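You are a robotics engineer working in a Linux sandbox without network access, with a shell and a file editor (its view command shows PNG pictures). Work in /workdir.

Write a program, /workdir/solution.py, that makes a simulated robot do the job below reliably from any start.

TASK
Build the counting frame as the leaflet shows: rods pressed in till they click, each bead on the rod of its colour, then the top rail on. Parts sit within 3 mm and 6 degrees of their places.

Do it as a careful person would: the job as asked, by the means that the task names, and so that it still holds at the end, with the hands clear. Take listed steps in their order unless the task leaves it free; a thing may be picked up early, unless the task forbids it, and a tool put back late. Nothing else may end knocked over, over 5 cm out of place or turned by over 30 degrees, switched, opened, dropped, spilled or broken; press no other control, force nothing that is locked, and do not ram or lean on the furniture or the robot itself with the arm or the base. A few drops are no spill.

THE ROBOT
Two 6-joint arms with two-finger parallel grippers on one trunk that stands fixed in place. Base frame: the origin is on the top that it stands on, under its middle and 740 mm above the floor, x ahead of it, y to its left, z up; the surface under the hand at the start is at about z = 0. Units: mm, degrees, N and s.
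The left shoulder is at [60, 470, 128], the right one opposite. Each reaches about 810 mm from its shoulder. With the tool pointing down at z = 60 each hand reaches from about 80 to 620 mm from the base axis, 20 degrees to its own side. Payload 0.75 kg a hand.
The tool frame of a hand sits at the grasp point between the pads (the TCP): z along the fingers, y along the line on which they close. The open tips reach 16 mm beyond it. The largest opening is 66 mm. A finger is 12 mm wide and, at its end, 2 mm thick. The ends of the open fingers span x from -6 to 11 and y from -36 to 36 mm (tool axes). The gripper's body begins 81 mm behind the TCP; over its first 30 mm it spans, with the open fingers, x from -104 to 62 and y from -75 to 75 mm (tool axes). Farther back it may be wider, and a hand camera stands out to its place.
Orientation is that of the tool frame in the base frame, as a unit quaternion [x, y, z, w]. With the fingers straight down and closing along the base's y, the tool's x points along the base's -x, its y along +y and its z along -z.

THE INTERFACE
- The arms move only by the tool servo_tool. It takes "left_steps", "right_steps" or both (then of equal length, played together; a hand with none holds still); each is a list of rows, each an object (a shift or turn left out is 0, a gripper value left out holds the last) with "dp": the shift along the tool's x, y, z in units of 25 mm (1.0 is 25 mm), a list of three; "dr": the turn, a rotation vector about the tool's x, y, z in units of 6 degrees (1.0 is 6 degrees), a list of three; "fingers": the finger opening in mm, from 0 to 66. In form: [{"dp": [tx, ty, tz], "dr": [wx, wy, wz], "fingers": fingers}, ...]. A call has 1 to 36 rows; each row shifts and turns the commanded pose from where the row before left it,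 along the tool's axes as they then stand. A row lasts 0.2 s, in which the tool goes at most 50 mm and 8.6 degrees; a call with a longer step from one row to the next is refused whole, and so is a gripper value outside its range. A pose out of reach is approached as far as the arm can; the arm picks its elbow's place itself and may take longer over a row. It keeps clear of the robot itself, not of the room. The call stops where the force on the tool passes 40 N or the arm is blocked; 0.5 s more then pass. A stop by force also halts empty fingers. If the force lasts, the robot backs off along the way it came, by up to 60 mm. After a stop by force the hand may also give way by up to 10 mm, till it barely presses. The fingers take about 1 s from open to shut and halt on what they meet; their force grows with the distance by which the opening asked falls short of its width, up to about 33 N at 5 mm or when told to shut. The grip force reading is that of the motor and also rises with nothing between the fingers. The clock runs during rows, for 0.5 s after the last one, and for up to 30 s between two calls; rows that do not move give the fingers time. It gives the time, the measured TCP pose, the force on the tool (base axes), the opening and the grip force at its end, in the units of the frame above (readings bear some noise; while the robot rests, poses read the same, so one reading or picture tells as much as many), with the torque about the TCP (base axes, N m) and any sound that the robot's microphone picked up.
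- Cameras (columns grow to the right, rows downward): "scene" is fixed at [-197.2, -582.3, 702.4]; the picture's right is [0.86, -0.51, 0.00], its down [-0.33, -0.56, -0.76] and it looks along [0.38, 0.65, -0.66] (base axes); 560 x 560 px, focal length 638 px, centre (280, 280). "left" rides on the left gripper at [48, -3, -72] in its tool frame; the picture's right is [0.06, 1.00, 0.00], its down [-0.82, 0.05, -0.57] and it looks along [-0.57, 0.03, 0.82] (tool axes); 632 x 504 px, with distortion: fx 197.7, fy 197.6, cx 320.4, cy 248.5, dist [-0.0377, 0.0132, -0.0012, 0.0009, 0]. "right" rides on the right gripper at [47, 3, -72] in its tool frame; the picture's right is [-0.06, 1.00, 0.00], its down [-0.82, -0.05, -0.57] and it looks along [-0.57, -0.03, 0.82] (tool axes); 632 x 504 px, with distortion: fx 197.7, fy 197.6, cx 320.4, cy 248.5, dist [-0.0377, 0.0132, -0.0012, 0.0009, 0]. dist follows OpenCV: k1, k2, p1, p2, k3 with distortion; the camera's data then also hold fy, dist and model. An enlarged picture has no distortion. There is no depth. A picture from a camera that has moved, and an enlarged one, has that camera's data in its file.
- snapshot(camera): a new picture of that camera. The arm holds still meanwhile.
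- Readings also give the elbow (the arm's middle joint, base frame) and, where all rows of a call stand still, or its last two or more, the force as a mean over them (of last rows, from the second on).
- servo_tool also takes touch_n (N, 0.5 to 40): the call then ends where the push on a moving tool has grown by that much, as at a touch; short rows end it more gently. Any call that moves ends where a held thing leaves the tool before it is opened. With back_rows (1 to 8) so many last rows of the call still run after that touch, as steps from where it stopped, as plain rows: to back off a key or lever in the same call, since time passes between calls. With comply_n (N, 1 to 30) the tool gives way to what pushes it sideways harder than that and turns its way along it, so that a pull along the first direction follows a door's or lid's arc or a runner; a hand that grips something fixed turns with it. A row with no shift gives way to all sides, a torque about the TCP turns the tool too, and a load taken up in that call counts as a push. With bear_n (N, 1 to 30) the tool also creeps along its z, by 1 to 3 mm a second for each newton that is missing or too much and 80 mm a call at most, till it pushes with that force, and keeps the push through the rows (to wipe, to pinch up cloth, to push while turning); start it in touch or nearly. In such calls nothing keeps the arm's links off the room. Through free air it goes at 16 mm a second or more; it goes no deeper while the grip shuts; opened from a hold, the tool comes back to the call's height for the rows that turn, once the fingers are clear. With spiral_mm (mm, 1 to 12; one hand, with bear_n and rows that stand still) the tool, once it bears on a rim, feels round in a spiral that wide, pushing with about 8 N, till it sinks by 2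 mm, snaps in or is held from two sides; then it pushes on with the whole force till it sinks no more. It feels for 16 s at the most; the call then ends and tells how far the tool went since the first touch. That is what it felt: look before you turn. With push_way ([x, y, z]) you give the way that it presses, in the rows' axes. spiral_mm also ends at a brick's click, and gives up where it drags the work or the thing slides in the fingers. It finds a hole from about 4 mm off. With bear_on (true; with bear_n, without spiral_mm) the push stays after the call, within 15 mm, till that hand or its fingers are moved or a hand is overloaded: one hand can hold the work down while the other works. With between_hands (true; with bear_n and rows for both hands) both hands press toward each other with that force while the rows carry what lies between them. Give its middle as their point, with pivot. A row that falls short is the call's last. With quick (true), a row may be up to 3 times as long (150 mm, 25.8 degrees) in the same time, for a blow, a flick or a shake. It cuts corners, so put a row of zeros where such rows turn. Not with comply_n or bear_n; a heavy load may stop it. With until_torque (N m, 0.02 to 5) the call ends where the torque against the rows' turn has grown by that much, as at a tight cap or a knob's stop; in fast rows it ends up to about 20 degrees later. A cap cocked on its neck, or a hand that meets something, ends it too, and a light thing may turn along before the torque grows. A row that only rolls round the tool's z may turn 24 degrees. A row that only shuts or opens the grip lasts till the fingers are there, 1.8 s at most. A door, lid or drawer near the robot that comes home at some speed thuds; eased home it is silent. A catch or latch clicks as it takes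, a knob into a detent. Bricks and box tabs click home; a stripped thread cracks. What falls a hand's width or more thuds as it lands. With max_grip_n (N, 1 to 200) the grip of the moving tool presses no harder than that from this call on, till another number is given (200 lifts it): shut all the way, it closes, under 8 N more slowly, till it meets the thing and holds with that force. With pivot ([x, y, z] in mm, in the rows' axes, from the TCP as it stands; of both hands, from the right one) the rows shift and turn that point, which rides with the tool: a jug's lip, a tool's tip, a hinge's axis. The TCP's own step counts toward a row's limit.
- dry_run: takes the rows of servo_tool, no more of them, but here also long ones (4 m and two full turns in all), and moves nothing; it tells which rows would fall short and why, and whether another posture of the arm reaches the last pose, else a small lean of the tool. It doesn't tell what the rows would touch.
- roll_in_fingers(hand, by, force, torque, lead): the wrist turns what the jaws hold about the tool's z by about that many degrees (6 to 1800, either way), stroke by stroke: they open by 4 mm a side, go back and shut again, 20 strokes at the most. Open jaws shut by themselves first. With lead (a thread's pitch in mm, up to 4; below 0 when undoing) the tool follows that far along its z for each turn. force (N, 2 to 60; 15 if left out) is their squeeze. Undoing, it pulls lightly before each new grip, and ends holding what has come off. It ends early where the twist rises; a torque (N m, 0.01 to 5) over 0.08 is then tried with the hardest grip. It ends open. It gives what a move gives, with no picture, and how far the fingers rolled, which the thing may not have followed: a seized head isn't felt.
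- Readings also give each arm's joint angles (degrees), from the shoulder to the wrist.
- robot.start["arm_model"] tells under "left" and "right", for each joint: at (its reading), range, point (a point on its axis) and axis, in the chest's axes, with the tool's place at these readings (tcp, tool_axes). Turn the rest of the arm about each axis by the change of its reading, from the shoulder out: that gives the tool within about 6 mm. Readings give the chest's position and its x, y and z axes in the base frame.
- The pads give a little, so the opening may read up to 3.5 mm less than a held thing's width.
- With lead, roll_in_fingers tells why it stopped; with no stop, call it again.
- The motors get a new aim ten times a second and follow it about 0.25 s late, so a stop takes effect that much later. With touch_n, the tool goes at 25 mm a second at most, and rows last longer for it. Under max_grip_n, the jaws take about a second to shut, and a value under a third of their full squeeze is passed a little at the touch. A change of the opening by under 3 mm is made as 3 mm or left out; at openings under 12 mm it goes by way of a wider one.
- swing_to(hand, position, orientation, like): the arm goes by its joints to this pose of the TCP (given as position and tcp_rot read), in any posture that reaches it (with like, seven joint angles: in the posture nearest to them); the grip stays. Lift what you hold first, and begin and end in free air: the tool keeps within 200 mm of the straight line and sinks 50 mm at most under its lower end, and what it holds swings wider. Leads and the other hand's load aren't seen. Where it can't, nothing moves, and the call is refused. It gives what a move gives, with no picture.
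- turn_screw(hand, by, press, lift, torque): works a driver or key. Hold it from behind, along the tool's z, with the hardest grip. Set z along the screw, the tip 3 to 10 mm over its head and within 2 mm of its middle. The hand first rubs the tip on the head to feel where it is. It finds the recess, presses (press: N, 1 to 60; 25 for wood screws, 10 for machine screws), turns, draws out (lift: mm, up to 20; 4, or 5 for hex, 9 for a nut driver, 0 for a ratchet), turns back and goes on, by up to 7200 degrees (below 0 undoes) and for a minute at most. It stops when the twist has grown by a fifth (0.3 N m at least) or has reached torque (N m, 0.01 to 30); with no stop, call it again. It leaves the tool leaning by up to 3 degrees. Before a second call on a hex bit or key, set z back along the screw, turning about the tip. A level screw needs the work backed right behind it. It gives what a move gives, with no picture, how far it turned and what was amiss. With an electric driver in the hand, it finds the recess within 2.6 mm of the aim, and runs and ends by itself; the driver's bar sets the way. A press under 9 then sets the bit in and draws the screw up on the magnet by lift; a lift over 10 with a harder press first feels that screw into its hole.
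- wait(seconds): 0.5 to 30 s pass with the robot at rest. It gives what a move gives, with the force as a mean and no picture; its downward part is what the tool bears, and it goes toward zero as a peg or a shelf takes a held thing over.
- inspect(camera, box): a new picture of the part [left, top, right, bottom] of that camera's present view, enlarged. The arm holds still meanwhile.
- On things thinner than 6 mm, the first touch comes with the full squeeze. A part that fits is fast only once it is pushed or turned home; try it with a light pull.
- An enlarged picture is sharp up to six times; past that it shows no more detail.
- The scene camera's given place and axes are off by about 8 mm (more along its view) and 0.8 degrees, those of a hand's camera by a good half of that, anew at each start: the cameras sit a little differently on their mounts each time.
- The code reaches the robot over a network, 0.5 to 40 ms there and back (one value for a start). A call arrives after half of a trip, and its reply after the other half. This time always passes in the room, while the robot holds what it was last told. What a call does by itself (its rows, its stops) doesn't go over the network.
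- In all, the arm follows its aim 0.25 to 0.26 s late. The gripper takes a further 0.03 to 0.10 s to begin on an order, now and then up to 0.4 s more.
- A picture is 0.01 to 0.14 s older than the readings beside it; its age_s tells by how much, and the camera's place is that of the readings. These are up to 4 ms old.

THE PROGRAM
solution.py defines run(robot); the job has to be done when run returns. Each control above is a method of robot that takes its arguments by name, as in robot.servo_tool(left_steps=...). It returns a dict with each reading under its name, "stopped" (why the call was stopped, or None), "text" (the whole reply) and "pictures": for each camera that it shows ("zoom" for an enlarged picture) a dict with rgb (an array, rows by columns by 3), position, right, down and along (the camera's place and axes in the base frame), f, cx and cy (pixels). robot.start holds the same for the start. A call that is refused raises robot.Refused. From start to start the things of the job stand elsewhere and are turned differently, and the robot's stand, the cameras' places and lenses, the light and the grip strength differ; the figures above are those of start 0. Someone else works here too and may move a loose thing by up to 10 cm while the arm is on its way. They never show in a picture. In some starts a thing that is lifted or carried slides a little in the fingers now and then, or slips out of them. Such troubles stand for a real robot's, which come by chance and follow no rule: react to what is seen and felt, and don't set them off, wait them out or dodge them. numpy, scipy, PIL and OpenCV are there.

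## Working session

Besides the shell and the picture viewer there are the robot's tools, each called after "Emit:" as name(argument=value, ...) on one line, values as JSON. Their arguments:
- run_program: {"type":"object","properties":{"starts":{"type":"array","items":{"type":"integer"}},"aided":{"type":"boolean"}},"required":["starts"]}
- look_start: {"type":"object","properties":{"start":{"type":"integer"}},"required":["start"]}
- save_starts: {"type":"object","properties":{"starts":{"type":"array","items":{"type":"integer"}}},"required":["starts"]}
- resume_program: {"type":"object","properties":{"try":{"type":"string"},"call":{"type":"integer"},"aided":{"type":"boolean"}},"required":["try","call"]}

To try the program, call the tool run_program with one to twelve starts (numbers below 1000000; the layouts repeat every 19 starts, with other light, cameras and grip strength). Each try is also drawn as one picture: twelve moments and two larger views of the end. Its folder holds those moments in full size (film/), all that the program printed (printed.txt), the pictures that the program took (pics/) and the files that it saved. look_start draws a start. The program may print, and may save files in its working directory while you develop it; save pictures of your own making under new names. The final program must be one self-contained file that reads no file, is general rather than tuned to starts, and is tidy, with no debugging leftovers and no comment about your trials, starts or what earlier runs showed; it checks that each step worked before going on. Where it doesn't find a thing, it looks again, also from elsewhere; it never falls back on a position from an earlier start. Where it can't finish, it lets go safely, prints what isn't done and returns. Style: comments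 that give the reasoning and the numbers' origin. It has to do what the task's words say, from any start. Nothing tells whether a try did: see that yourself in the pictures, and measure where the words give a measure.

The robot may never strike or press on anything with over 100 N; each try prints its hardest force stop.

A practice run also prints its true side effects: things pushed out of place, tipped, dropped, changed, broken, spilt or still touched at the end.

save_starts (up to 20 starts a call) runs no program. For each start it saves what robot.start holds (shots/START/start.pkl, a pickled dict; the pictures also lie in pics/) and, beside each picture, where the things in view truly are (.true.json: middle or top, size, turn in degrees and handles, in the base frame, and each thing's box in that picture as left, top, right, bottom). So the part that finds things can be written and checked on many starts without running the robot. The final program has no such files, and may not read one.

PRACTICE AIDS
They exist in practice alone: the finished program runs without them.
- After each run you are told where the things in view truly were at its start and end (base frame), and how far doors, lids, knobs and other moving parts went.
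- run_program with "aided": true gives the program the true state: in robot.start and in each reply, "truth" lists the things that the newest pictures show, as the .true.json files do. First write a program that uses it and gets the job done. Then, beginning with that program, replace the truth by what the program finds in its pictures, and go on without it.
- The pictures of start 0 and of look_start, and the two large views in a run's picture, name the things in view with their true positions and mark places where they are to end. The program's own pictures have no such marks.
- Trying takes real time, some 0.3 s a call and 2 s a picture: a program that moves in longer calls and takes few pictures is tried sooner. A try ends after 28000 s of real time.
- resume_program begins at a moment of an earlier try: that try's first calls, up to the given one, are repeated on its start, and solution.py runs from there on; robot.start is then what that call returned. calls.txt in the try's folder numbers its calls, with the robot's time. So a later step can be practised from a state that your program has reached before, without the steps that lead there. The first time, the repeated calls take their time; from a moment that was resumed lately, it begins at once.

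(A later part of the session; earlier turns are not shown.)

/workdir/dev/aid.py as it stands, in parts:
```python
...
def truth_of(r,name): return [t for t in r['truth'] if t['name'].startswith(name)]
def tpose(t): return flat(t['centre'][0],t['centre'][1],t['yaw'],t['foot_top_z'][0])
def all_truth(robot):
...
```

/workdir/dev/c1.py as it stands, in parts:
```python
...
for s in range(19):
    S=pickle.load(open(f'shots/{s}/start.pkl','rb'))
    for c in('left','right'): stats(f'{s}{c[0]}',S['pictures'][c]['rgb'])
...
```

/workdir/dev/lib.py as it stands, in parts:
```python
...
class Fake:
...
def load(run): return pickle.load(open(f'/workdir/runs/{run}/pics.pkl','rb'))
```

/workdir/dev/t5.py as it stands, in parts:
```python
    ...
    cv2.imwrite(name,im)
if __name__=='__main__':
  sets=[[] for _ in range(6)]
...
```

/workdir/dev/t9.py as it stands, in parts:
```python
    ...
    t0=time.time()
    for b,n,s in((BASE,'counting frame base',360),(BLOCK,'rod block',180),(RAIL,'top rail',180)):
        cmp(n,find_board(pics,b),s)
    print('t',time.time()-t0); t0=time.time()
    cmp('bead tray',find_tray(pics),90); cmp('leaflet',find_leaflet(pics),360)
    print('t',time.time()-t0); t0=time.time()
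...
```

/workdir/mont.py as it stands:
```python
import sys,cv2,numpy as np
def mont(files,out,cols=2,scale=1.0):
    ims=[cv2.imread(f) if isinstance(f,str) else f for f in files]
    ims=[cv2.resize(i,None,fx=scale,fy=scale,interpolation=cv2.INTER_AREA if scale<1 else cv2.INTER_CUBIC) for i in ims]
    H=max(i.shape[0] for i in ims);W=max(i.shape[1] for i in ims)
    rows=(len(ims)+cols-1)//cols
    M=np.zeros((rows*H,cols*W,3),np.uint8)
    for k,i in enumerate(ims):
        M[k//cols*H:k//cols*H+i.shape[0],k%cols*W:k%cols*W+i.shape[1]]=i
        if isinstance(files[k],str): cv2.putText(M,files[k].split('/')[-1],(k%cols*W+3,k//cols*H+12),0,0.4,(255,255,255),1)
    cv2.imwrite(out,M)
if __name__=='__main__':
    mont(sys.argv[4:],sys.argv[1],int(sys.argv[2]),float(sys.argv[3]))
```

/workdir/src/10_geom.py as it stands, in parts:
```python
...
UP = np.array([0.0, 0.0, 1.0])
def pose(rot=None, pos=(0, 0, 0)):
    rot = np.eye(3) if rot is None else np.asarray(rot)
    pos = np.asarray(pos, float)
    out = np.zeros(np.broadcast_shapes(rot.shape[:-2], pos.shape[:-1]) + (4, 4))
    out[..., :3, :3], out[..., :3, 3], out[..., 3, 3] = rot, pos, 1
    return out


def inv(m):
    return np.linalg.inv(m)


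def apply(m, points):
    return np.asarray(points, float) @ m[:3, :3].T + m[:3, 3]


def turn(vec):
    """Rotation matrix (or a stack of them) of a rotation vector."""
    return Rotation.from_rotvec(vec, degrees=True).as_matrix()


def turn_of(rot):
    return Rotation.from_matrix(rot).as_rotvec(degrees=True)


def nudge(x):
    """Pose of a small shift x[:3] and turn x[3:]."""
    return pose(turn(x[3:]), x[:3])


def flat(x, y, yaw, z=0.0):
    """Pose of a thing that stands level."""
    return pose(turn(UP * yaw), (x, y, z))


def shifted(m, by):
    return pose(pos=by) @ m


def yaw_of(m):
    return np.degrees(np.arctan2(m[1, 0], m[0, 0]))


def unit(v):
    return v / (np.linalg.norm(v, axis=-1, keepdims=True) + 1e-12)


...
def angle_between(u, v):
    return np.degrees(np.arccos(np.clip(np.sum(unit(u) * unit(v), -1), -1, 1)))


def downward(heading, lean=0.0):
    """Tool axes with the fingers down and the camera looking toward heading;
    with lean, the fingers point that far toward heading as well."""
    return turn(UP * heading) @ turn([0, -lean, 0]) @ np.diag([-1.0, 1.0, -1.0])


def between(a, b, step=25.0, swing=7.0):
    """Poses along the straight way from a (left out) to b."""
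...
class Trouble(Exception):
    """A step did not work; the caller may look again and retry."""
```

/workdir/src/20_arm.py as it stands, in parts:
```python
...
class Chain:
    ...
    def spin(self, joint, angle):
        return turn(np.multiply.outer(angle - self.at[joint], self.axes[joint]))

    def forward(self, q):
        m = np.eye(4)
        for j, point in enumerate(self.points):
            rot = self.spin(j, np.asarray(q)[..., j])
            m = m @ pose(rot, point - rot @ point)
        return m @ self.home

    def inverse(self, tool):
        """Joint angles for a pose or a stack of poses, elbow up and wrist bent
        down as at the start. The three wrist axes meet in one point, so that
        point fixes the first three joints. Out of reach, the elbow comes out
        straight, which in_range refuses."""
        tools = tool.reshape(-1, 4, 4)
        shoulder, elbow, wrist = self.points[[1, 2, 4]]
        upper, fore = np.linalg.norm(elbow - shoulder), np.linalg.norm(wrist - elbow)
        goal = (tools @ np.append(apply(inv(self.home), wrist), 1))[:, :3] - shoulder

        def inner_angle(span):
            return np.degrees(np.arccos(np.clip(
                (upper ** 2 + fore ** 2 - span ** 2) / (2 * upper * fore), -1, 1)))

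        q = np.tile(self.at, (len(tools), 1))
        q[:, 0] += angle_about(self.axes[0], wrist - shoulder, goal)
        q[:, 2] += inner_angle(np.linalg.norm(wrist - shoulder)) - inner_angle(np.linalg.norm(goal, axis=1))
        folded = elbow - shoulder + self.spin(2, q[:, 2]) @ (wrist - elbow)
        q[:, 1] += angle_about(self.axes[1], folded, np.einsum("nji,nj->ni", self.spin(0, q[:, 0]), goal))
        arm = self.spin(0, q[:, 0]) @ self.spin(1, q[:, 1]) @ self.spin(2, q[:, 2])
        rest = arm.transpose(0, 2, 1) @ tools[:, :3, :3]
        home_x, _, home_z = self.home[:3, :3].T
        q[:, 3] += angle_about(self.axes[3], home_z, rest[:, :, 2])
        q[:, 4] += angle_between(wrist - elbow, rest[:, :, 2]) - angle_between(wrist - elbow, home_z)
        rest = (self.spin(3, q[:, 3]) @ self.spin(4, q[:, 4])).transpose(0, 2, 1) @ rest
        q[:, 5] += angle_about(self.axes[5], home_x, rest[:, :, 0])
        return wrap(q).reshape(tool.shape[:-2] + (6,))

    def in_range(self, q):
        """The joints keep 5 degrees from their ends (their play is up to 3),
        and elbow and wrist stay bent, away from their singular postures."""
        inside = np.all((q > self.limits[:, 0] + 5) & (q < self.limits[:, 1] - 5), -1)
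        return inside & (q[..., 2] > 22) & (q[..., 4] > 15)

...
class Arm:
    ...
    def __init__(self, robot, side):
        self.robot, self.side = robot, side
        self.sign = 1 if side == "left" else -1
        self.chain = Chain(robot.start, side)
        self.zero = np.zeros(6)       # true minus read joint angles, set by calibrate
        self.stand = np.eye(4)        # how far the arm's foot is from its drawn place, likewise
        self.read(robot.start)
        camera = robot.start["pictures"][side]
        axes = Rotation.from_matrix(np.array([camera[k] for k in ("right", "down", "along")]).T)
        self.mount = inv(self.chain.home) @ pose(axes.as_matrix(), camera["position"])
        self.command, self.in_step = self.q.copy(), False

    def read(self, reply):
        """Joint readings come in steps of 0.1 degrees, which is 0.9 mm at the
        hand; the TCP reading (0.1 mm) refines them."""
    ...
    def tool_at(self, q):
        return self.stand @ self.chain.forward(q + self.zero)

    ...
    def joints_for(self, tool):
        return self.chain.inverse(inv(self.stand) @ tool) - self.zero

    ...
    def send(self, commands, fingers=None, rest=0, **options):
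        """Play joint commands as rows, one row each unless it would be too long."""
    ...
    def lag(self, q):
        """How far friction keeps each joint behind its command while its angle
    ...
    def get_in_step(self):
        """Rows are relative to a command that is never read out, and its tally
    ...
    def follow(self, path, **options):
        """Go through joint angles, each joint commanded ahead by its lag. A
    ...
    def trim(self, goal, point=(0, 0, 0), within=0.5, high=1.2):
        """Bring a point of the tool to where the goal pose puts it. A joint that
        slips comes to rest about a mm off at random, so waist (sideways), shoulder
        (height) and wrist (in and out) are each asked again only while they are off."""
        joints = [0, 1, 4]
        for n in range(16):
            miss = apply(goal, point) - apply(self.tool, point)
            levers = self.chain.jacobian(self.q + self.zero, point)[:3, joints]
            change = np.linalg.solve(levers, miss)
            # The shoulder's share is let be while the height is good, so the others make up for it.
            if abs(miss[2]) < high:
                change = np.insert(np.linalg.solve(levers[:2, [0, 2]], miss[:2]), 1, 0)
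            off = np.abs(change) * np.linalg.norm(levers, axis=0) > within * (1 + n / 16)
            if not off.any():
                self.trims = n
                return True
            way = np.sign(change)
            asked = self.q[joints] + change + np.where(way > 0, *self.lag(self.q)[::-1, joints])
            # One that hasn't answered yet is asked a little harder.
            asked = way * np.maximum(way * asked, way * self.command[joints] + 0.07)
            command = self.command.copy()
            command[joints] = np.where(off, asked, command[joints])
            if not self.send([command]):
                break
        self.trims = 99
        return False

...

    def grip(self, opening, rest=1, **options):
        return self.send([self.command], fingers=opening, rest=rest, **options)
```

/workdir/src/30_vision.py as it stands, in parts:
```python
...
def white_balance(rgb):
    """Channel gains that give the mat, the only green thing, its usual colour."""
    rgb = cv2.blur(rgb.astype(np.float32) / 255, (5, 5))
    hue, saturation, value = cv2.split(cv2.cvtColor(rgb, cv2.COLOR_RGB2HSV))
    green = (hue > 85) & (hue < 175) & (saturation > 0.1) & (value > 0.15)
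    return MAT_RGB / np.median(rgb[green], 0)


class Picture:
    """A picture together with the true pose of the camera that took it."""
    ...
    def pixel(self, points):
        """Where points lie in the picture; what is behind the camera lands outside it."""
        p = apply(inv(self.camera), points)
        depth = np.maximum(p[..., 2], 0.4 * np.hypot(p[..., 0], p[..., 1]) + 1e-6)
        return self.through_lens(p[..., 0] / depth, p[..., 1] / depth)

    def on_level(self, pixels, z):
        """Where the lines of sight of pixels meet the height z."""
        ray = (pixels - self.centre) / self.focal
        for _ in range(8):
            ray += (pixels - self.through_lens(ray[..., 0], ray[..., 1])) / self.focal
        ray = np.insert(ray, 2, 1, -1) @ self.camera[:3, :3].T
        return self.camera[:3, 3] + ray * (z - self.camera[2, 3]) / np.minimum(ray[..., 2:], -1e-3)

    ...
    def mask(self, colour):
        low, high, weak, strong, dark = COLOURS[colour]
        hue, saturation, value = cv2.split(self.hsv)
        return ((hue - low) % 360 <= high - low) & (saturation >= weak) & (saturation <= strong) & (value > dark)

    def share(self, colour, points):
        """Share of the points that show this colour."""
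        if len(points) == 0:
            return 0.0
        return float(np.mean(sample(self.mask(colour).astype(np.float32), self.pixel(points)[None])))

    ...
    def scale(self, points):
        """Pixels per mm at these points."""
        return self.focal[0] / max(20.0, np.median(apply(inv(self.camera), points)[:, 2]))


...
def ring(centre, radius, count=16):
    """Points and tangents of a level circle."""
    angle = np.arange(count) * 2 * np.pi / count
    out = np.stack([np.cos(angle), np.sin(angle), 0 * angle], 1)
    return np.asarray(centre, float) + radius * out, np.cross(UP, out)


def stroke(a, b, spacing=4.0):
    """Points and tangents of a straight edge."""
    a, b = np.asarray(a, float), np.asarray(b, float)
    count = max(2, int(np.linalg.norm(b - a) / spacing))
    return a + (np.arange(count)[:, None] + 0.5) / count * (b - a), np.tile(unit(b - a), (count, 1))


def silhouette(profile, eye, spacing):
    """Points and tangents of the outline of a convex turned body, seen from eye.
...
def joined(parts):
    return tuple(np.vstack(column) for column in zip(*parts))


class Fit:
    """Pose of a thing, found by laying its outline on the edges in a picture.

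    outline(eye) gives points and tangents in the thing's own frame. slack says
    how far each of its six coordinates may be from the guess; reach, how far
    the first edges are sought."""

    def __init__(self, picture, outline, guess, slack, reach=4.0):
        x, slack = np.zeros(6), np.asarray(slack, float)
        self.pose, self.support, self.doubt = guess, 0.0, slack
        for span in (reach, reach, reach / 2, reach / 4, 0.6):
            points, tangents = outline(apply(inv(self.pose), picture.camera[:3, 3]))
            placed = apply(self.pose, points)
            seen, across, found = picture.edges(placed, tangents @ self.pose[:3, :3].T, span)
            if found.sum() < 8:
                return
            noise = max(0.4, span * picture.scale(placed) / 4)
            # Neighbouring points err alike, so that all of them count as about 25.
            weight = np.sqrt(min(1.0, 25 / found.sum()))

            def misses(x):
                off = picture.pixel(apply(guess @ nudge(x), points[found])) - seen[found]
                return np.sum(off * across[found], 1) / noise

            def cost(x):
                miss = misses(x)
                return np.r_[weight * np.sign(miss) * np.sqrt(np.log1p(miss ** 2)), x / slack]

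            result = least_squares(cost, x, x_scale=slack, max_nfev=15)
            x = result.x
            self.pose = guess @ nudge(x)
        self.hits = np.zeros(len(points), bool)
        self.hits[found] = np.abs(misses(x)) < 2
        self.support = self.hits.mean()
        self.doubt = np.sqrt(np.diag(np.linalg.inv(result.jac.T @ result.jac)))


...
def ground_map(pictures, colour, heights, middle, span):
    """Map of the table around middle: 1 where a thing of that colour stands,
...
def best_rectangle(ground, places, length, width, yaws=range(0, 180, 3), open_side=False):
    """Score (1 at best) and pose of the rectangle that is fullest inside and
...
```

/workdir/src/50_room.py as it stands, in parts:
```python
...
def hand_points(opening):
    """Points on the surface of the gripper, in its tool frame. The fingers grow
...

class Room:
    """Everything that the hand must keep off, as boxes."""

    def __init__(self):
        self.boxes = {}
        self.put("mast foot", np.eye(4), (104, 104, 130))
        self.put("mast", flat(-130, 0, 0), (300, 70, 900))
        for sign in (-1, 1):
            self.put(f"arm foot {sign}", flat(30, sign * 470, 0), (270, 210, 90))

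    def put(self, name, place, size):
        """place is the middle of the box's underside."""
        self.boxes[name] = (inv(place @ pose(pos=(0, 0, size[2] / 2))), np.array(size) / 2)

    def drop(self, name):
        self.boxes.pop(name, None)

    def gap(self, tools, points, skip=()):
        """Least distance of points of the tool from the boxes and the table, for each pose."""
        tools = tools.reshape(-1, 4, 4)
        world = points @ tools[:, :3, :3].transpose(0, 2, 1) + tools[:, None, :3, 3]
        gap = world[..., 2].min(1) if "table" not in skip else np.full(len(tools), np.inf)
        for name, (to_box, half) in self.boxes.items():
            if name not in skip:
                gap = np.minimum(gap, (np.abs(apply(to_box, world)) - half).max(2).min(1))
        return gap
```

```bash
cd /workdir && python3 - <<'E'
import re
def sub(f,a,b,n=1):
    s=open(f).read(); assert a in s,(f,a); open(f,'w').write(s.replace(a,b,n))
f='src/20_arm.py'
sub(f,'''    def inverse(self, tool):''','''    def forearm(self, q):
        """Points from the elbow to the wrist, for a stack of joint angles."""
        shoulder, elbow, wrist = self.points[[1, 2, 4]]
        upper = self.spin(0, q[:, 0]) @ self.spin(1, q[:, 1])
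        along = upper @ self.spin(2, q[:, 2]) @ (wrist - elbow)
        return (shoulder + upper @ (elbow - shoulder))[:, None] + np.linspace(0, 1, 9)[:, None] * along[:, None]

    def inverse(self, tool):''')
sub(f,'''        self.command, self.in_step = self.q.copy(), False

    def read''','''        self.command, self.in_step = self.q.copy(), False
        self.clicked = False          # whether the last lowering ended in a click

    def read''')
sub(f,'''                self.trims = n
''','')
sub(f,'''        self.trims = 99
''','')
sub(f,'''            command = self.command.copy()
            command[joints] = np.where(off, asked, command[joints])
''','''            command = self.q + self.lag(self.q).mean(0)   # midway in their play, the others don't creep
            command[joints] = np.where(off, asked, command[joints])
''')
sub(f,'''    def grip(self''','''    def lower(self, goal, force):
        """Lower the tool in short steps onto a pose straight below it, until it
        is there, clicks, or presses with that force. Gives how far above the pose it ends.

        The force reading carries too much friction to tell a light touch. The
        shoulder is a spring of 4.6 N m per degree, so its lag tells it better."""
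        height, self.clicked = self.tool[2, 3] - goal[2, 3], False
        lever = np.linalg.norm((goal[:3, 3] - self.chain.shoulder)[:2])
        step = max(1.5, 3.5 * lever ** 2 / 4600 * np.pi / 180)   # adds about 3.5 N when it is held up
        while self.tool[2, 3] - goal[2, 3] > 0.5 and not self.clicked and height > -45:
            height -= step
            went = self.follow(self.joints_for(shifted(goal, UP * height))[None])
            self.clicked = any(sound in self.reply["text"] for sound in ("snap", "click"))
            behind = self.command[1] - self.q[1] - self.lag(self.q)[1, 1]
            if not went or behind * 4600 / lever > force:
                break
        return self.tool[2, 3] - goal[2, 3]

    def relax(self):
        """Stop pressing, without moving."""
        self.send([self.q + self.lag(self.q).mean(0)])

    def grip(self''')

f='src/30_vision.py'
sub(f,'''    how far each of its six coordinates may be from the guess; reach, how far
    the first edges are sought."""

    def __init__(self, picture, outline, guess, slack, reach=4.0):
        x, slack = np.zeros(6), np.asarray(slack, float)
        self.pose, self.support, self.doubt = guess, 0.0, slack
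''','''    how far it may be shifted and turned (about pivot) from the guess; reach,
    how far the first edges are sought."""

    def __init__(self, picture, outline, guess, slack, reach=4.0, pivot=(0, 0, 0)):
        x, slack, pivot = np.zeros(6), np.asarray(slack, float), pose(pos=pivot)
        self.pose, self.support, self.doubt = guess, 0.0, slack

        def moved(x):
            return guess @ pivot @ nudge(x) @ inv(pivot)

''')
sub(f,"apply(guess @ nudge(x), points[found])","apply(moved(x), points[found])")
sub(f,"self.pose = guess @ nudge(x)","self.pose = moved(x)")
E
cat > src/40_parts.py <<'E'

# ----------------------------------------------------------------- the parts
# Sizes are measured on the parts. A thing's own frame has its origin in the
# middle of its underside, z up and x along its length.

PITCH = 62.0                                 # between the holes of base and rail
ROD_COLOURS = ("red", "blue", "yellow")      # the dots along the base's x
BEADS = {"red": 3, "blue": 2, "yellow": 4}   # in the leaflet's order
PAD = 11.0                                   # the pads pinch about 5 mm behind the fingertips (z = 16)
LEVEL = (20, 20, 1.5, 0.4, 0.4, 8)           # slack of a thing that lies flat; z and tilt allow for the arm


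class Shape:
    """What is the same for all parts of a kind. The fingers close along its y."""
    spins = np.arange(0, 360, 15)   # turns about z that leave it the same
    is_round = True

    def grasp(self, lean):
        """The tool's pose in the part's frame."""
        axes = downward(0, lean)
        return pose(axes, UP * self.grip_height - PAD * axes[:, 2])

    def ways(self, place):
        """All poses in which it stands just as it does in this one."""
        return place @ pose(turn(np.outer(self.spins, UP)))

    @property
    def corners(self):
        return np.array([(x, y, z) for z in (1, 0) for x, y in ((-1, -1), (1, -1), (1, 1), (-1, 1))]
                        ) * self.size * [0.5, 0.5, 1]

    @property
    def cloud(self):
        """Points all over its box."""
        lines = [np.linspace(low, high, 2 + int((high - low) / 12))
                 for low, high in zip(self.corners.min(0), self.corners.max(0))]
        return np.stack(np.meshgrid(*lines), -1).reshape(-1, 3)


class Board(Shape):
    """A wooden block with three holes in a row."""
    spins, is_round = np.array([0, 180]), False
    leans = (0, 10, -10, 20, -20, 30, -30, 40, -40)
    grip_height, opening = 7.0, 44.0

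    def __init__(self, name, size, pitch, dots=False):
        self.name, self.size = name, np.array(size, float)
        self.holes = np.array([[k * pitch, 0, size[2]] for k in (-1, 0, 1)])
        self.dots = self.holes - [0, 28, 0] if dots else []
        self.face = self.cloud[self.cloud[:, 2] == size[2]] * (1 - 6 / self.size * [1, 1, 0])

    def outline(self, eye):
        top = self.corners[:4]
        return joined([stroke(a, b) for a, b in zip(top, np.roll(top, -1, 0))]
                      + [ring(dot, 6) for dot in self.dots])

    def held_outline(self, eye):
        """The ends are at the picture's rim or in the fingers' shade, so the holes count too."""
        return joined([self.outline(eye)] + [ring(hole - UP, 4, 14) for hole in self.holes])

    def seek(self, pictures, middle, span):
        ground = ground_map(pictures, "wood", (1, self.size[2] - 1), middle, span)
        return best_rectangle(*ground, *self.size[:2])

    def shows(self, picture, place, colour):
        """Share of its top, as far as that is in the picture, that has this colour."""
        face = apply(place, self.face)
        return picture.share(colour, face[picture.shows(picture.pixel(face))])

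    def fit(self, picture, guess, slack=LEVEL, reach=6.0):
        """None if it isn't there. Its long edges would also fit if it had been
        slid along them, so its ends count too, and no mat may show on it."""
        fit = Fit(picture, self.outline, guess, slack, reach)
        crosswise = np.abs(self.outline(None)[1][:, 1]) > 0.7
        there = (fit.support > 0.25 and fit.hits[crosswise].sum() >= 5
                 and self.shows(picture, fit.pose, "mat") < 0.05 and self.shows(picture, fit.pose, "wood") > 0.2)
        return fit if there else None


class Rod(Shape):
    name, size = "rod", np.array([10.0, 10.0, 124.0])
    shoulder = 108.0      # above it is the pin, 7 mm thick, that takes the rail
    sunk = 20.0           # how deep it sits in the base (21 in the block)
    grip_height = 82.0    # the fingertips stay well above the base, the palm above the pin
    opening = 30.0
    leans = (0, 10, 20, 30, 40, 50, -10, -20, -30, -40, -50)

    def outline(self, eye, hidden=(0, 0)):
        """hidden is a stretch of its length that can't be seen."""
        body = silhouette([(3.8, 0), (5, 2), (5, 107)], eye, 1.5)
        pin = silhouette([(3.5, 108), (3.5, 121.5), (2.3, 124)], eye, 1.0)
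        points, tangents = joined([body, pin])
        z = points[:, 2]
        shown = ((z < 105) | (z > 112)) & ~((z >= hidden[0]) & (z < hidden[1]))
        return points[shown], tangents[shown]

    def held_outline(self, eye):
        return self.outline(eye, hidden=(self.grip_height - 10, 105))

    def fit(self, picture, guess, slack=(2, 2, 0.7, 2.5, 2.5, 0.01), reach=4.0):
        """Of a rod that stands in a hole."""
        fit = Fit(picture, lambda eye: self.outline(eye, hidden=(-1, 24)), guess, slack, reach, UP * self.sunk)
        return fit if fit.support > 0.5 else None


class Bead(Shape):
    name, size = "bead", np.array([34.0, 34.0, 15.0])
    grip_height, opening = 7.5, 46.0
    leans = (0, 10, 20, 30)
    profile = [(10.8 + 6.2 * np.cos(angle), 7.5 + side * (1.3 + 6.2 * np.sin(angle)))
               for angle in np.linspace(0, np.pi / 2, 7) for side in (-1, 1)]

    def outline(self, eye):
        return joined([silhouette(self.profile, eye, 2.0), ring((0, 0, 14), 5.6, 20)])

    held_outline = outline

    def fit(self, picture, guess, slack=(6, 6, 2, 2, 2, 0.01), reach=4.0):
        fit = Fit(picture, self.outline, guess, slack, reach, UP * 7.5)
        return fit if fit.support > 0.5 else None

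    def shows(self, picture, place, colour):
        return picture.share(colour, apply(place, ring((0, 0, 14), 11)[0]))


BASE = Board("base", (210, 76, 28), PITCH, dots=True)
BLOCK = Board("rod block", (160, 55, 28), 50)
RAIL = Board("top rail", (170, 26, 14), PITCH)
ROD, BEAD = Rod(), Bead()


class Part:
    """One thing. place is its pose in the room; held, its pose in the tool."""

    def __init__(self, shape, place, colour=None):
        self.shape, self.place, self.colour, self.held = shape, place, colour, None

    def __str__(self):
        return f"{self.colour} bead" if self.colour else self.shape.name
E
cat > src/45_find.py <<'E'

# -------------------------------------------------------------- finding things

def levelled(fit, point, z=0.0):
    """The fitted pose without its tilt, kept the same at this point of the thing."""
    place = flat(0, 0, yaw_of(fit.pose), z)
    return shifted(place, (apply(fit.pose, point) - apply(place, point)) * [1, 1, 0])


def dots_seen(picture, base):
    """How many of the base's dots show their own colour."""
    return sum(picture.share(colour, ring(dot, 3, 8)[0])
               for colour, dot in zip(ROD_COLOURS, apply(base, BASE.dots)))


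def find_board(pictures, board, middle=(250, 30), span=480):
    """Pose of a board, or None. The base is turned the way that its dots say."""
    score, guess = board.seek(pictures, middle, span)
    if score < 0.4:
        return None
    if board is BASE:
        guess = max(board.ways(guess), key=lambda way: sum(dots_seen(picture, way) for picture in pictures))
    fits = [fit for picture in pictures if (fit := board.fit(picture, guess))]
    best = max(fits, key=lambda fit: fit.support - fit.doubt[:2].max(), default=None)
    return levelled(best, board.holes[1]) if best and best.support > 0.5 else None


def find_beads(pictures, colour, boards):
    """Poses of the beads of one colour that lie on the mat, in the tray or on
    one of these boards. Their size tells them from the dots and labels on the
    base; their round outline, from the drawings on the leaflet."""
    fits = []
    for picture in pictures:
        _, labels, boxes, _ = cv2.connectedComponentsWithStats(picture.mask(colour).astype(np.uint8))
        for label in np.flatnonzero(boxes[1:, cv2.CC_STAT_AREA] > 40) + 1:
            hull = cv2.convexHull(np.argwhere(labels == label)[:, ::-1].astype(np.float32))[:, 0]
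            level = 3.0   # the tray's floor is at 4
            for board in boards:
                top = board.shape.size[2]
                spot = apply(inv(board.place), picture.on_level(hull, top + 7.5).mean(0))
                if np.all(np.abs(spot[:2]) < board.shape.size[:2] / 2):
                    level = top
            middle, sides, _ = cv2.minAreaRect(picture.on_level(hull, level + 7.5)[:, :2].astype(np.float32))
            if 20 < min(sides) and max(sides) < 46:
                fit = BEAD.fit(picture, flat(*middle, 0, level))
                if fit and fit.support > 0.6 and BEAD.shows(picture, fit.pose, colour) > 0.5:
                    fits.append(fit)
    places = []
    for fit in sorted(fits, key=lambda fit: fit.doubt[:2].max() - fit.support):
        if all(np.linalg.norm(fit.pose[:2, 3] - other[:2, 3]) > 25 for other in places):
            places.append(levelled(fit, UP * 7.5, fit.pose[2, 3]))
    return places


def rod_stands(pictures, foot):
    """Where no rod stands, some picture shows the mat through its place."""
    line = foot[:3, 3] + np.outer(np.arange(45, 100, 4), UP)
    return max(picture.share("mat", line) for picture in pictures) < 0.5


def find_tray(pictures):
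    score, place = best_rectangle(*ground_map(pictures, "grey", (11,), (250, -30), 450), 190, 190, range(0, 90, 3))
    return place if score > 0.4 else None


def find_leaflet(pictures):
    """Pose of the middle of the leaflet's front edge, y pointing to its back. It
    faces the robot; the edge is where 420 mm of paper meet the mat."""
    score, place = best_rectangle(*ground_map(pictures, "paper", (0,), (450, 0), 430), 420, 24,
                                  range(-130, -49, 2), open_side=True)
    return place @ flat(0, -12, 0) if score > 0.3 else None
E
python3 - <<'E'
def sub(f,a,b,n=1):
    s=open(f).read(); assert a in s,(f,a); open(f,'w').write(s.replace(a,b,n))
f='/workdir/src/50_room.py'
s=open(f).read(); s=s[:s.index('class Room:')]+'''class Room:
    """Everything that the arms must keep off: fixed boxes, and the parts where they are now."""

    def __init__(self):
        self.boxes, self.parts = {}, []
        self.put("mast foot", np.eye(4), (104, 104, 130), is_round=True)
        self.put("mast", flat(-130, 0, 0), (300, 70, 900))
        for sign in (-1, 1):
            self.put(f"arm foot {sign}", flat(30, sign * 470, 0), (270, 210, 90))

    def put(self, name, place, size, is_round=False):
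        """place is the middle of the box's underside."""
        self.boxes[name] = (place, np.array(size, float), is_round)

    def put_tray(self, place):
        """Its rim: 190 mm square and 12 mm high."""
        for turns in range(4):
            self.put(f"tray rim {turns}", place @ flat(0, 0, 90 * turns) @ flat(0, 92, 0), (190, 7, 12))

    def put_leaflet(self, edge):
        """It stands like a tent, 265 mm high and 193 mm deep, with the wall right behind it."""
        self.put("leaflet", edge @ pose(turn([-20, 0, 0])) @ flat(0, 40, 0), (440, 80, 285))
        self.put("leaflet's back", edge @ flat(0, 140, 0), (440, 100, 268))
        self.put("wall", flat(edge[0, 3] + 250, 0, 0), (100, 2000, 1000))

    def gap(self, points):
        """For each set of points, its least distance from all things (100 at most)."""
        gap = np.full(len(points), 100.0)
        middles = points.mean(1)
        radius = np.linalg.norm(points - middles[:, None], axis=2).max()
        lying = [(part.place, part.shape.size, part.shape.is_round) for part in self.parts if part.held is None]
        for place, size, is_round in [*self.boxes.values(), *lying]:
            to_box = inv(place @ pose(pos=UP * size[2] / 2))
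            near = (np.abs(apply(to_box, middles)) - size / 2).max(1) < radius + gap
            own = np.abs(apply(to_box, points[near]))
            if is_round:
                own[..., :2] = np.linalg.norm(own[..., :2], axis=-1, keepdims=True)
            gap[near] = np.minimum(gap[near], (own - size / 2).max(2).min(1))
        return gap
'''
open(f,'w').write(s)
E
cat > src/60_hand.py <<'E'

# ------------------------------------------------------------------ the hands

MARGIN = 15.0     # kept from everything while travelling; the tool trails its path by up to 10 mm
CEILING = 148.0   # above the rods' tops (132): safe even if they have been moved meanwhile


class Hand(Arm):
    """An arm with its camera, that finds its way round the things in the room."""

    def __init__(self, robot, side, room):
        super().__init__(robot, side)
        self.room, self.drawn_mount = room, self.mount
        view = robot.start["pictures"][side]
        self.gains = white_balance(view["rgb"])
        self.whole = Picture(view, self.mount, self.gains)   # the view, in the tool frame
        self.part = None                                     # what it holds
        self.parking = pose(downward(0), (290, self.sign * 440, 330))

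    def look(self, points=None, margin=10.0):
        """A picture; enlarged to these points, if any are given."""
        box = None
        if points is not None:
            own = apply(inv(self.tool), points)
            pixels, rim = self.whole.pixel(own), margin * self.whole.scale(own)
            low, high = pixels.min(0) - rim, pixels.max(0) + rim
            half = self.whole.size / 2 * np.clip(np.max((high - low) / self.whole.size), 1 / 6, 1)
            middle = np.clip((low + high) / 2, half, self.whole.size - half)
            if half[0] < self.whole.size[0] / 3:
                box = np.r_[middle - half, middle + half].round().astype(int).tolist()
        if box:
            data = self.robot.inspect(camera=self.side, box=box)["pictures"]["zoom"]
        else:
            data = self.robot.snapshot(camera=self.side)["pictures"][self.side]
        return Picture(data, self.tool @ self.mount, self.gains)

    def sees(self, tools, points):
        """Whether all points lie between the picture's upper edge (17 degrees
        behind the tool's z) and the fingertips (25 degrees before it)."""
        ray = np.einsum("nji,nkj->nki", tools[:, :3, :3], points - tools[:, None, :3, 3]) - self.mount[:3, 3]
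        ahead, aside = np.degrees(np.arctan2(-ray[..., 0], ray[..., 2])), np.abs(ray[..., 1]) / ray[..., 2]
        return np.all((ahead > -13) & (ahead < 22) & (aside < 0.8), 1)

    def body(self, q, opening=None):
        """Where the gripper's points are, for a stack of joint angles. Without
        an opening: as it is now, with what it holds."""
        points = hand_points(opening or self.width)
        if self.part and not opening:
            points = np.vstack([points, apply(self.part.held, self.part.shape.cloud)])
        tools = self.tool_at(q)
        return points @ tools[:, :3, :3].transpose(0, 2, 1) + tools[:, None, :3, 3]

    def gap(self, q, opening=None):
        """Room left round the gripper and the forearm (45 mm in radius)."""
        q = np.reshape(q, (-1, 6))
        forearm = apply(self.stand, self.chain.forearm(q + self.zero))
        return np.minimum(self.room.gap(self.body(q, opening)), self.room.gap(forearm) - 45)

    def height(self, q):
        """Of the lowest point of the hand and its load."""
        return self.body(np.reshape(q, (-1, 6)))[..., 2].min()

    def sweep(self, a, b):
        """Joint angles from a to b, in steps that fit a row."""
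        way = self.chain.forward(np.linspace(a, b, 9))
        length = np.linalg.norm(np.diff(way[:, :3, 3], axis=0), axis=1).max() * 8
        swing = np.linalg.norm(turn_of(way[1:, :3, :3] @ way[:-1, :3, :3].transpose(0, 2, 1)), axis=1).max() * 8
        return np.linspace(a, b, int(max(length / 36, swing / 7.5)) + 2)[1:]

    def ways_up(self, q):
        """Straight ways from q up to ever more room, if need be drawn back toward
        the shoulder, where the arm reaches higher; each with what speaks against it."""
        tool, height = self.tool_at(q), self.height(q)
        inward = unit((self.chain.shoulder - tool[:3, 3]) * [1, 1, 0])
        least, lacking = min(MARGIN, self.gap(q)[0] - 1), max(0.0, CEILING + 4 - height)
        ways = [(q[None], 5 * lacking)]
        for rise in {lacking / 2, lacking, lacking + 40, lacking + 90, lacking + 160} - {0}:
            for back in (0, 50, 100, 170):
                path = self.joints_for(between(tool, shifted(tool, UP * rise + inward * back), 30))
                if self.chain.in_range(path).all() and self.gap(path).min() > least:
                    ways.append((np.vstack([q, path]), rise + back + 5 * max(0.0, lacking - rise)))
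                    break
        return ways

    def route(self, goal):
        """Joint angles that lead up and across, and then down to the goal's, without touching anything."""
        ups, downs = self.ways_up(self.q), self.ways_up(goal)
        options = sorted(((up, down, a + b) for up, a in ups for down, b in downs), key=lambda option: option[2])
        for up, down, _ in options:
            across = self.sweep(up[-1], down[-1])
            fine = np.linspace(up[-1], down[-1], 2 * len(across) + 1)
            if self.gap(fine).min() > MARGIN and self.height(fine) > MARGIN:
                return np.vstack([up[1:], across]), down[-2::-1][:len(down) - 1]
        raise Trouble(f"the {self.side} hand finds no free way")

    def go(self, path, **options):
        """Follow a path through free air and come to rest at its end."""
        went = self.follow(path, rest=2, **options)
        self.check_grip()
        if not went:
            raise Trouble(f"the {self.side} hand was stopped on its way: {self.reply['stopped']}")

    def shift(self, goal, **options):
        """Go straight to a pose nearby."""
        path = self.joints_for(between(self.tool, goal, 12))
        if not self.chain.in_range(path[-1]):
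            raise Trouble(f"the {self.side} hand doesn't reach that far")
        if not self.in_step:
            self.get_in_step()
        self.go(path, **options)

    def travel(self, goal, check=None):
        """Go to a pose. check is shown a picture before the hand comes down among the things."""
        if not self.in_step:
            self.get_in_step()
        across, down = self.route(self.joints_for(goal))
        if check and self.height(self.joints_for(goal)) < CEILING and len(down):
            self.go(across)
            check(self.look())
            self.go(down)
        else:
            self.go(np.vstack([across, down]))

    def park(self):
        if np.linalg.norm(self.tool[:3, 3] - self.parking[:3, 3]) > 50:
            self.travel(self.parking)

    def holds(self, shape):
        """The pads give, so the opening reads up to 3.5 mm less than the part's width."""
        return -3.5 < self.width - shape.size[1] < 1.5

    def check_grip(self):
        if self.part and not self.holds(self.part.shape):
            part, self.part = self.part, None
            self.room.parts.remove(part)
            raise Trouble(f"the {part} slipped out of the fingers")
E
cat > src/70_calibrate.py <<'E'

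# ---------------------------------------------------------------- calibration

def sight_base(picture, near=(250, 50), span=350):
    """Pose of the base as a camera of uncertain pose sees it, or None."""
    score, guess = BASE.seek([picture], near, span)
    if score > 0.4:
        fits = [Fit(picture, BASE.outline, way, (30, 30, 20, 5, 5, 8), 8) for way in BASE.ways(guess)]
        fit = max(fits, key=lambda fit: fit.support + 0.2 * dots_seen(picture, fit.pose))
        if fit.support > 0.8:
            return Fit(picture, BASE.outline, fit.pose, (30, 30, 30, 8, 8, 8), 2).pose
    return None


def calibration_views(hand, base, count):
    """Postures that show the whole base and differ as much as can be."""
    low, high = np.array([-90, -45, -5, -70, 30, -130]), np.array([90, 50, 125, 70, 120, 130])
    low, high = np.maximum(low, hand.chain.limits[:, 0] + 8), np.minimum(high, hand.chain.limits[:, 1] - 8)
    q = np.random.default_rng(0).uniform(low, high, (60000, 6))
    tools = hand.tool_at(q)
    ray = base[:3, 3] - (tools @ hand.mount)[:, :3, 3]
    good = (hand.sees(tools, apply(base, BASE.corners * [1.15, 1.3, 1])) & hand.chain.in_range(q)
            & (angle_between(ray, -UP) < 42) & (np.linalg.norm(ray, axis=1) < 560) & (tools[:, 2, 3] > 180)
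            & (angle_between(tools[:, :3, 2], -UP) < 45) & (hand.sign * tools[:, 1, 3] > -130))
    q = q[good]
    q = q[hand.gap(q) > 2 * MARGIN] if len(q) else q
    chosen = [hand.q]
    for _ in range(min(count, len(q))):
        apart = np.linalg.norm((q[:, None] - chosen) * [1, 1, 1, 1, 1, 0.5], axis=2).min(1)
        chosen.append(q[apart.argmax()])
    return sorted(chosen[1:], key=lambda view: view[5])   # the wrist's roll is the slow joint


def adjust(hand, sights, base, doubt):
    """Find the joints' zeros, the camera's seat, the arm's stand and the base's
    place from sights of the base, each a pair of joint readings and the base's
    pose in the camera. doubt says how well base is known (mm and degrees).
    Gives the base's pose and each sight's miss in mm."""
    q, seen = (np.array(column) for column in zip(*sights))
    foot = pose(pos=hand.chain.shoulder * [1, 1, 0])
    # How far each unknown usually is from its drawn value, in the order of parts().
    spread = np.r_[[1] * 3, [3] * 3, [4] * 3, [0.4] * 3, 6, 6, 1, 0.6, 0.6, doubt]

    def parts(x):
        stand = foot @ nudge(np.r_[x[12:17], 0]) @ inv(foot)
        return x[:6], hand.drawn_mount @ nudge(x[6:12]), stand, base @ flat(*x[17:])

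    def misses(x):
        zero, mount, stand, place = parts(x)
        error = inv(place) @ stand @ hand.chain.forward(q + zero) @ mount @ seen
        middle = BASE.holes[1]
        return np.hstack([(error @ np.append(middle, 1))[:, :3] - middle, 3 * turn_of(error[:, :3, :3])])

    def cost(x):
        return np.r_[misses(x).ravel() / 0.35, x / spread]   # sights scatter by 0.35 mm and 0.12 degrees

    x = least_squares(cost, np.zeros(20), x_scale=spread).x
    hand.zero, hand.mount, hand.stand, place = parts(x)
    hand.whole.camera = hand.mount
    return place, np.abs(misses(x)).max(1)


def calibrate(hand, base, known):
    """The fingertips lie up to 6 degrees from where they are read, mostly because
    each joint's zero is off. Sights of the base from several sides bring that
    down to about half a mm. Gives the base's pose; if that is known, it is kept,
    so that both arms agree on where things are."""
    sights, found, miss = [], base, None
    doubt = (0.3, 0.3, 0.1) if known else (100, 100, 30)
    for q in calibration_views(hand, base, 8):
        hand.travel(hand.tool_at(q))
        picture = hand.look(apply(found, BASE.corners), margin=45 if len(sights) < 2 else 20)
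        place = sight_base(picture, found[:2, 3], 170)
        if place is not None:
            sights.append((hand.q, inv(picture.camera) @ place))
            found, miss = adjust(hand, sights, base, doubt)
    while len(sights) > 5 and miss.max() > 1.2:   # leave out a sight that disagrees with the others
        del sights[miss.argmax()]
        found, miss = adjust(hand, sights, base, doubt)
    if len(sights) < 5 or miss.max() > 2.5:
        raise Trouble(f"the {hand.side} hand's sights of the base don't agree")
    return found
E
```

```text
(no output)
```

```bash
cd /workdir && python3 - <<'E'
def sub(f,a,b,n=1):
    s=open(f).read(); assert a in s,(f,a); open(f,'w').write(s.replace(a,b,n))
f='src/50_room.py'
sub(f,'def gap(self, points):','def gap(self, points, skip=None):')
sub(f,'''for part in self.parts if part.held is None]''','''
                 for part in self.parts if part.held is None and part is not skip]''')
sub(f,'part.shape.is_round) \n','part.shape.is_round)\n')
f='src/60_hand.py'
sub(f,'def gap(self, q, opening=None):','def gap(self, q, opening=None, skip=None):')
sub(f,'self.room.gap(self.body(q, opening))','self.room.gap(self.body(q, opening), skip)')
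f='src/40_parts.py'
sub(f,'''    is_round = True

''','''    is_round = True
    clear = 40.0                    # this far above their grip, the fingers are free of it

''')
sub(f,'''    opening = 30.0
''','''    opening, clear = 30.0, 68.0
''')
E
cat > src/75_plan.py <<'E'

# ------------------------------------------------------------------- planning

ROD_TOP = BASE.size[2] - ROD.sunk + ROD.size[2]


class Step:
    """One part to be put on the base. Heights are those of its underside: where
    it meets its counterpart, where it is let go and where it is to end."""

    def __init__(self, shape, hole, meets, ends, free=None, colour=None):
        self.shape, self.hole, self.colour = shape, hole, colour
        self.meets, self.ends, self.free = meets, ends, free or ends
        self.rise = max(shape.clear, meets + 20 - self.free)   # from there up to where the hand takes aim

    def seat(self, base, height):
        return base @ pose(pos=(BASE.holes[self.hole][0], 0, height))

    def __str__(self):
        what = f"{self.colour} bead" if self.colour else self.shape.name
        return what + ("" if self.shape is RAIL else f" at the {ROD_COLOURS[self.hole]} dot")


def leaflet_steps():
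    """The steps in the leaflet's order. A bead is let go 60 mm up at the lowest,
    which keeps the camera above the rods; it slides the last 32 mm."""
    top, steps = BASE.size[2], []
    steps += [Step(ROD, hole, top, top - ROD.sunk) for hole in range(3)]
    for colour, count in BEADS.items():
        for ends in top + BEAD.size[2] * np.arange(count):
            steps.append(Step(BEAD, ROD_COLOURS.index(colour), ROD_TOP, ends, max(60, ends + 3), colour))
    return steps + [Step(RAIL, 1, ROD_TOP, top - ROD.sunk + ROD.shoulder)]


def ease(hand, tools, part, rise, least):
    """How well the hand can work on a part at each of these poses, coming from
    rise above it: room to spare (15 mm at most) less the strain on the joints.
    It is -inf out of reach or with less than the least room."""
    q = np.array([hand.joints_for(shifted(tools, UP * rise * share)) for share in (0, 0.5, 1)])
    good, score = hand.chain.in_range(q).all(0), np.full(len(tools), -np.inf)
    if good.any():
        q = q[:, good]
        gap = np.min([hand.gap(level, part.shape.opening, part) for level in q], 0)
        # The wrist is stiffest unrolled, and a nearly straight elbow has no reach to spare.
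        strain = np.abs(q[0][:, [3, 5]]) @ [0.06, 0.03] + 0.4 * np.maximum(0, 36 - q[2, :, 2])
        score[good] = np.where(gap > least, np.minimum(gap, 15) - strain, -np.inf)
    return score


def best_pick(hand, part, lean):
    """Ease of the best way to take a part, the part's pose turned to suit that
    way, and the pose it will have in the tool."""
    shape = part.shape
    ways = shape.ways(part.place)
    tools = ways @ shape.grasp(lean)
    # Leaning, a fingertip's corner comes lower; it has to stay 2.5 mm off what the part lies on.
    tips = np.array([(x, y * (shape.opening / 2 + 2), 16, 1) for x in (-6, 6) for y in (-1, 1)])
    rise = np.maximum(0, apply(part.place, shape.corners)[:, 2].min() + 2.5 - (tools @ tips.T)[:, 2].min(1))
    tools = shifted(tools, np.outer(rise, UP))
    score = np.where(rise < 7, ease(hand, tools, part, shape.clear, 2), -np.inf)
    best = score.argmax()
    return score[best], ways[best], inv(tools[best]) @ ways[best]


def best_drop(hand, part, held, goal, rise):
    """Ease of the best way to bring a held part to its goal, and the goal turned to suit that way."""
    ways = part.shape.ways(goal)
    score = ease(hand, ways @ inv(held), part, rise, 2 if goal[2, 3] < 5 else 6)
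    return score.max(), ways[score.argmax()]


def best_carry(hands, parts, goal, rise):
    """The easiest way to bring one of these parts to a goal: hand, part, its
    turned pose and its pose in the tool. None if there is no way."""
    best, plan = -np.inf, None
    for lean in sorted(parts[0].shape.leans, key=abs):
        cost = 0.4 * abs(lean)
        if best > 30 - cost:
            break
        for hand in hands:
            for part in parts:
                picking, way, held = best_pick(hand, part, lean)
                if picking + 15 - cost > best:
                    score = picking + best_drop(hand, part, held, goal, rise)[0] - cost
                    if score > best:
                        best, plan = score, (hand, part, way, held)
    return plan


def free_spots(room, hands, shape):
    """Poses on the bare mat with room for a part and the fingers round it,
    those first that both arms reach best."""
    grid = [flat(x, y, yaw) for x in range(80, 481, 25) for y in range(-300, 301, 25)
            for yaw in ((0,) if shape.is_round else (0, 45, 90, 135))]
    gaps = room.gap(np.array([apply(place, shape.cloud) for place in grid]))

    def drawback(entry):
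        return max(np.linalg.norm((entry[0][:3, 3] - hand.chain.shoulder)[:2]) for hand in hands) - min(entry[1], 70)

    return [place for place, gap in sorted(zip(grid, gaps), key=drawback) if gap > 25]
E
cat > dev/t11.py <<'E'
from lib import *
import json,time,os
def layout(s):
    T={}
    for f in glob.glob(f'/workdir/shots/{s}/**/*.true.json',recursive=True):
        J=json.load(open(f)); J=J if isinstance(J,list) else J.get('things',J)
        for t in J:
            l=T.setdefault(t['name'],[])
            if all(np.linalg.norm(np.subtract(t['centre'],u['centre']))>5 for u in l): l.append(t)
    return T
def tp(t): return flat(t['centre'][0],t['centre'][1],t['yaw'],t['foot_top_z'][0])
if __name__=='__main__':
  for s in range(19):
    S=pickle.load(open(f'shots/{s}/start.pkl','rb')); T=layout(s); room=Room(); H=[Hand(Fake(S),x,room) for x in('left','right')]
    if 'counting frame base' not in T: print(s,'no base'); continue
    base=Part(BASE,tp(T['counting frame base'][0])); room.parts.append(base)
    loose=[Part(sh,tp(t)) for n,sh in(('rod',ROD),('bead',BEAD),('top rail',RAIL)) for t in T.get(n,[])]; room.parts+=loose
    for t in T.get('rod block',[]): room.parts.append(Part(BLOCK,tp(t)))
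    for t in T.get('bead tray',[]): room.put_tray(tp(t))
    for t in T.get('leaflet',[]): room.put_leaflet(tp(t)@flat(0,-95,0))
    out=[]; t0=time.time()
    for st in leaflet_steps():
        c=[p for p in loose if p.shape is st.shape]
        if not c: out.append('?'); continue
        if st.shape is BEAD: c=c[:1]
        goal=st.seat(base.place,st.free); pl=best_carry(H,c,goal,st.rise)
        if pl is None:
            part=c[0]; o='NONE'
            for n,spot in enumerate(free_spots(room,H,st.shape)[:12]):
                a=best_carry(H,c,spot,40); b=a and best_carry(H,[Part(st.shape,spot)],goal,st.rise)
                if b: o=f'relay{n}'; break
            out.append(o)
        else:
            h,part,way,held=pl; out.append(f"{h.side[0]}{angle_between(held[:3,2],-UP):.0f}")
        loose.remove(part); part.place=st.seat(base.place,st.ends)
    print(s,base.place[:2,3],' '.join(out),'t %.1f'%(time.time()-t0))
E
ls shots/0 shots/0/pics; python3 dev/t11.py
```

```text
shots/0:
pics
start.pkl

shots/0/pics:
000_left.json
000_left.png
000_left.true.json
000_right.json
000_right.png
000_right.true.json
000_scene.json
000_scene.png
000_scene.true.json
0 [137.  50.] l0 l0 l0 r0 r0 r10 r0 r0 r10 r10 r10 r10 l0 t 2.1
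1 [257.  55.] l0 l0 l0 r0 r0 r10 r10 r10 r30 l30 relay0 r20 l10 t 3.2
2 [410.  34.] l0 l10 l10 r10 r10 r10 l30 r30 relay0 relay0 relay0 relay0 l10 t 4.1
3 [227.  34.] l0 l0 l0 r0 r0 r10 r0 r0 r10 r0 r10 r10 l0 t 1.8
4 [190.  25.] l0 l0 l0 r0 r0 r10 r0 r0 r10 r10 r10 r10 l20 t 2.1
5 [244.   7.] l0 l0 l0 r0 r0 r10 r0 r0 r0 r0 r10 r10 l0 t 2.3
6 [251.  26.] l0 l0 l0 r0 r0 r10 r0 r0 r10 r10 r10 r10 l20 t 2.5
7 [161. 103.] l0 l0 l0 r0 r0 r10 r10 r10 r30 l10 l20 r30 NONE t 3.8
8 [274.  33.] l0 l0 l0 r10 r10 r10 r0 r0 r0 r0 r10 r10 l0 t 1.9
9 [271.  66.] l0 l0 l0 r20 r20 r20 r10 r10 r10 r10 r10 r10 l0 t 2.1
10 [211.  94.] l0 l0 l0 l10 l20 r30 r10 r10 r0 r0 r10 r10 NONE t 4.0
11 [215.  94.] l0 l0 l0 r10 r10 r10 r10 r10 r30 l0 l20 l30 l10 t 2.5
12 [224. 177.] l0 l0 l0 l0 l10 r20 l0 l10 l30 l10 l20 relay0 l0 t 3.4
13 [335.  45.] l10 l0 l0 r30 r30 r20 r30 r30 r10 r10 r10 r10 l0 t 2.0
14 [227.  32.] l0 l0 l0 r10 r10 r30 r0 r0 r20 r0 r10 r10 l0 t 1.9
15 [288.  64.] l0 l0 l0 r30 r30 r30 r10 r10 r0 r0 r10 r10 l10 t 2.1
16 [199. 250.] l0 l0 l0 l20 relay0 relay0 l30 l30 relay0 l20 l30 relay0 l0 t 3.3
17 [252. -12.] l0 l0 l10 r10 r10 r10 r0 r0 r0 r0 r10 r10 l0 t 2.0
18 [269.  71.] l0 l0 l0 l10 l30 r30 l10 r10 r0 r0 r0 r10 l0 t 2.9
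```

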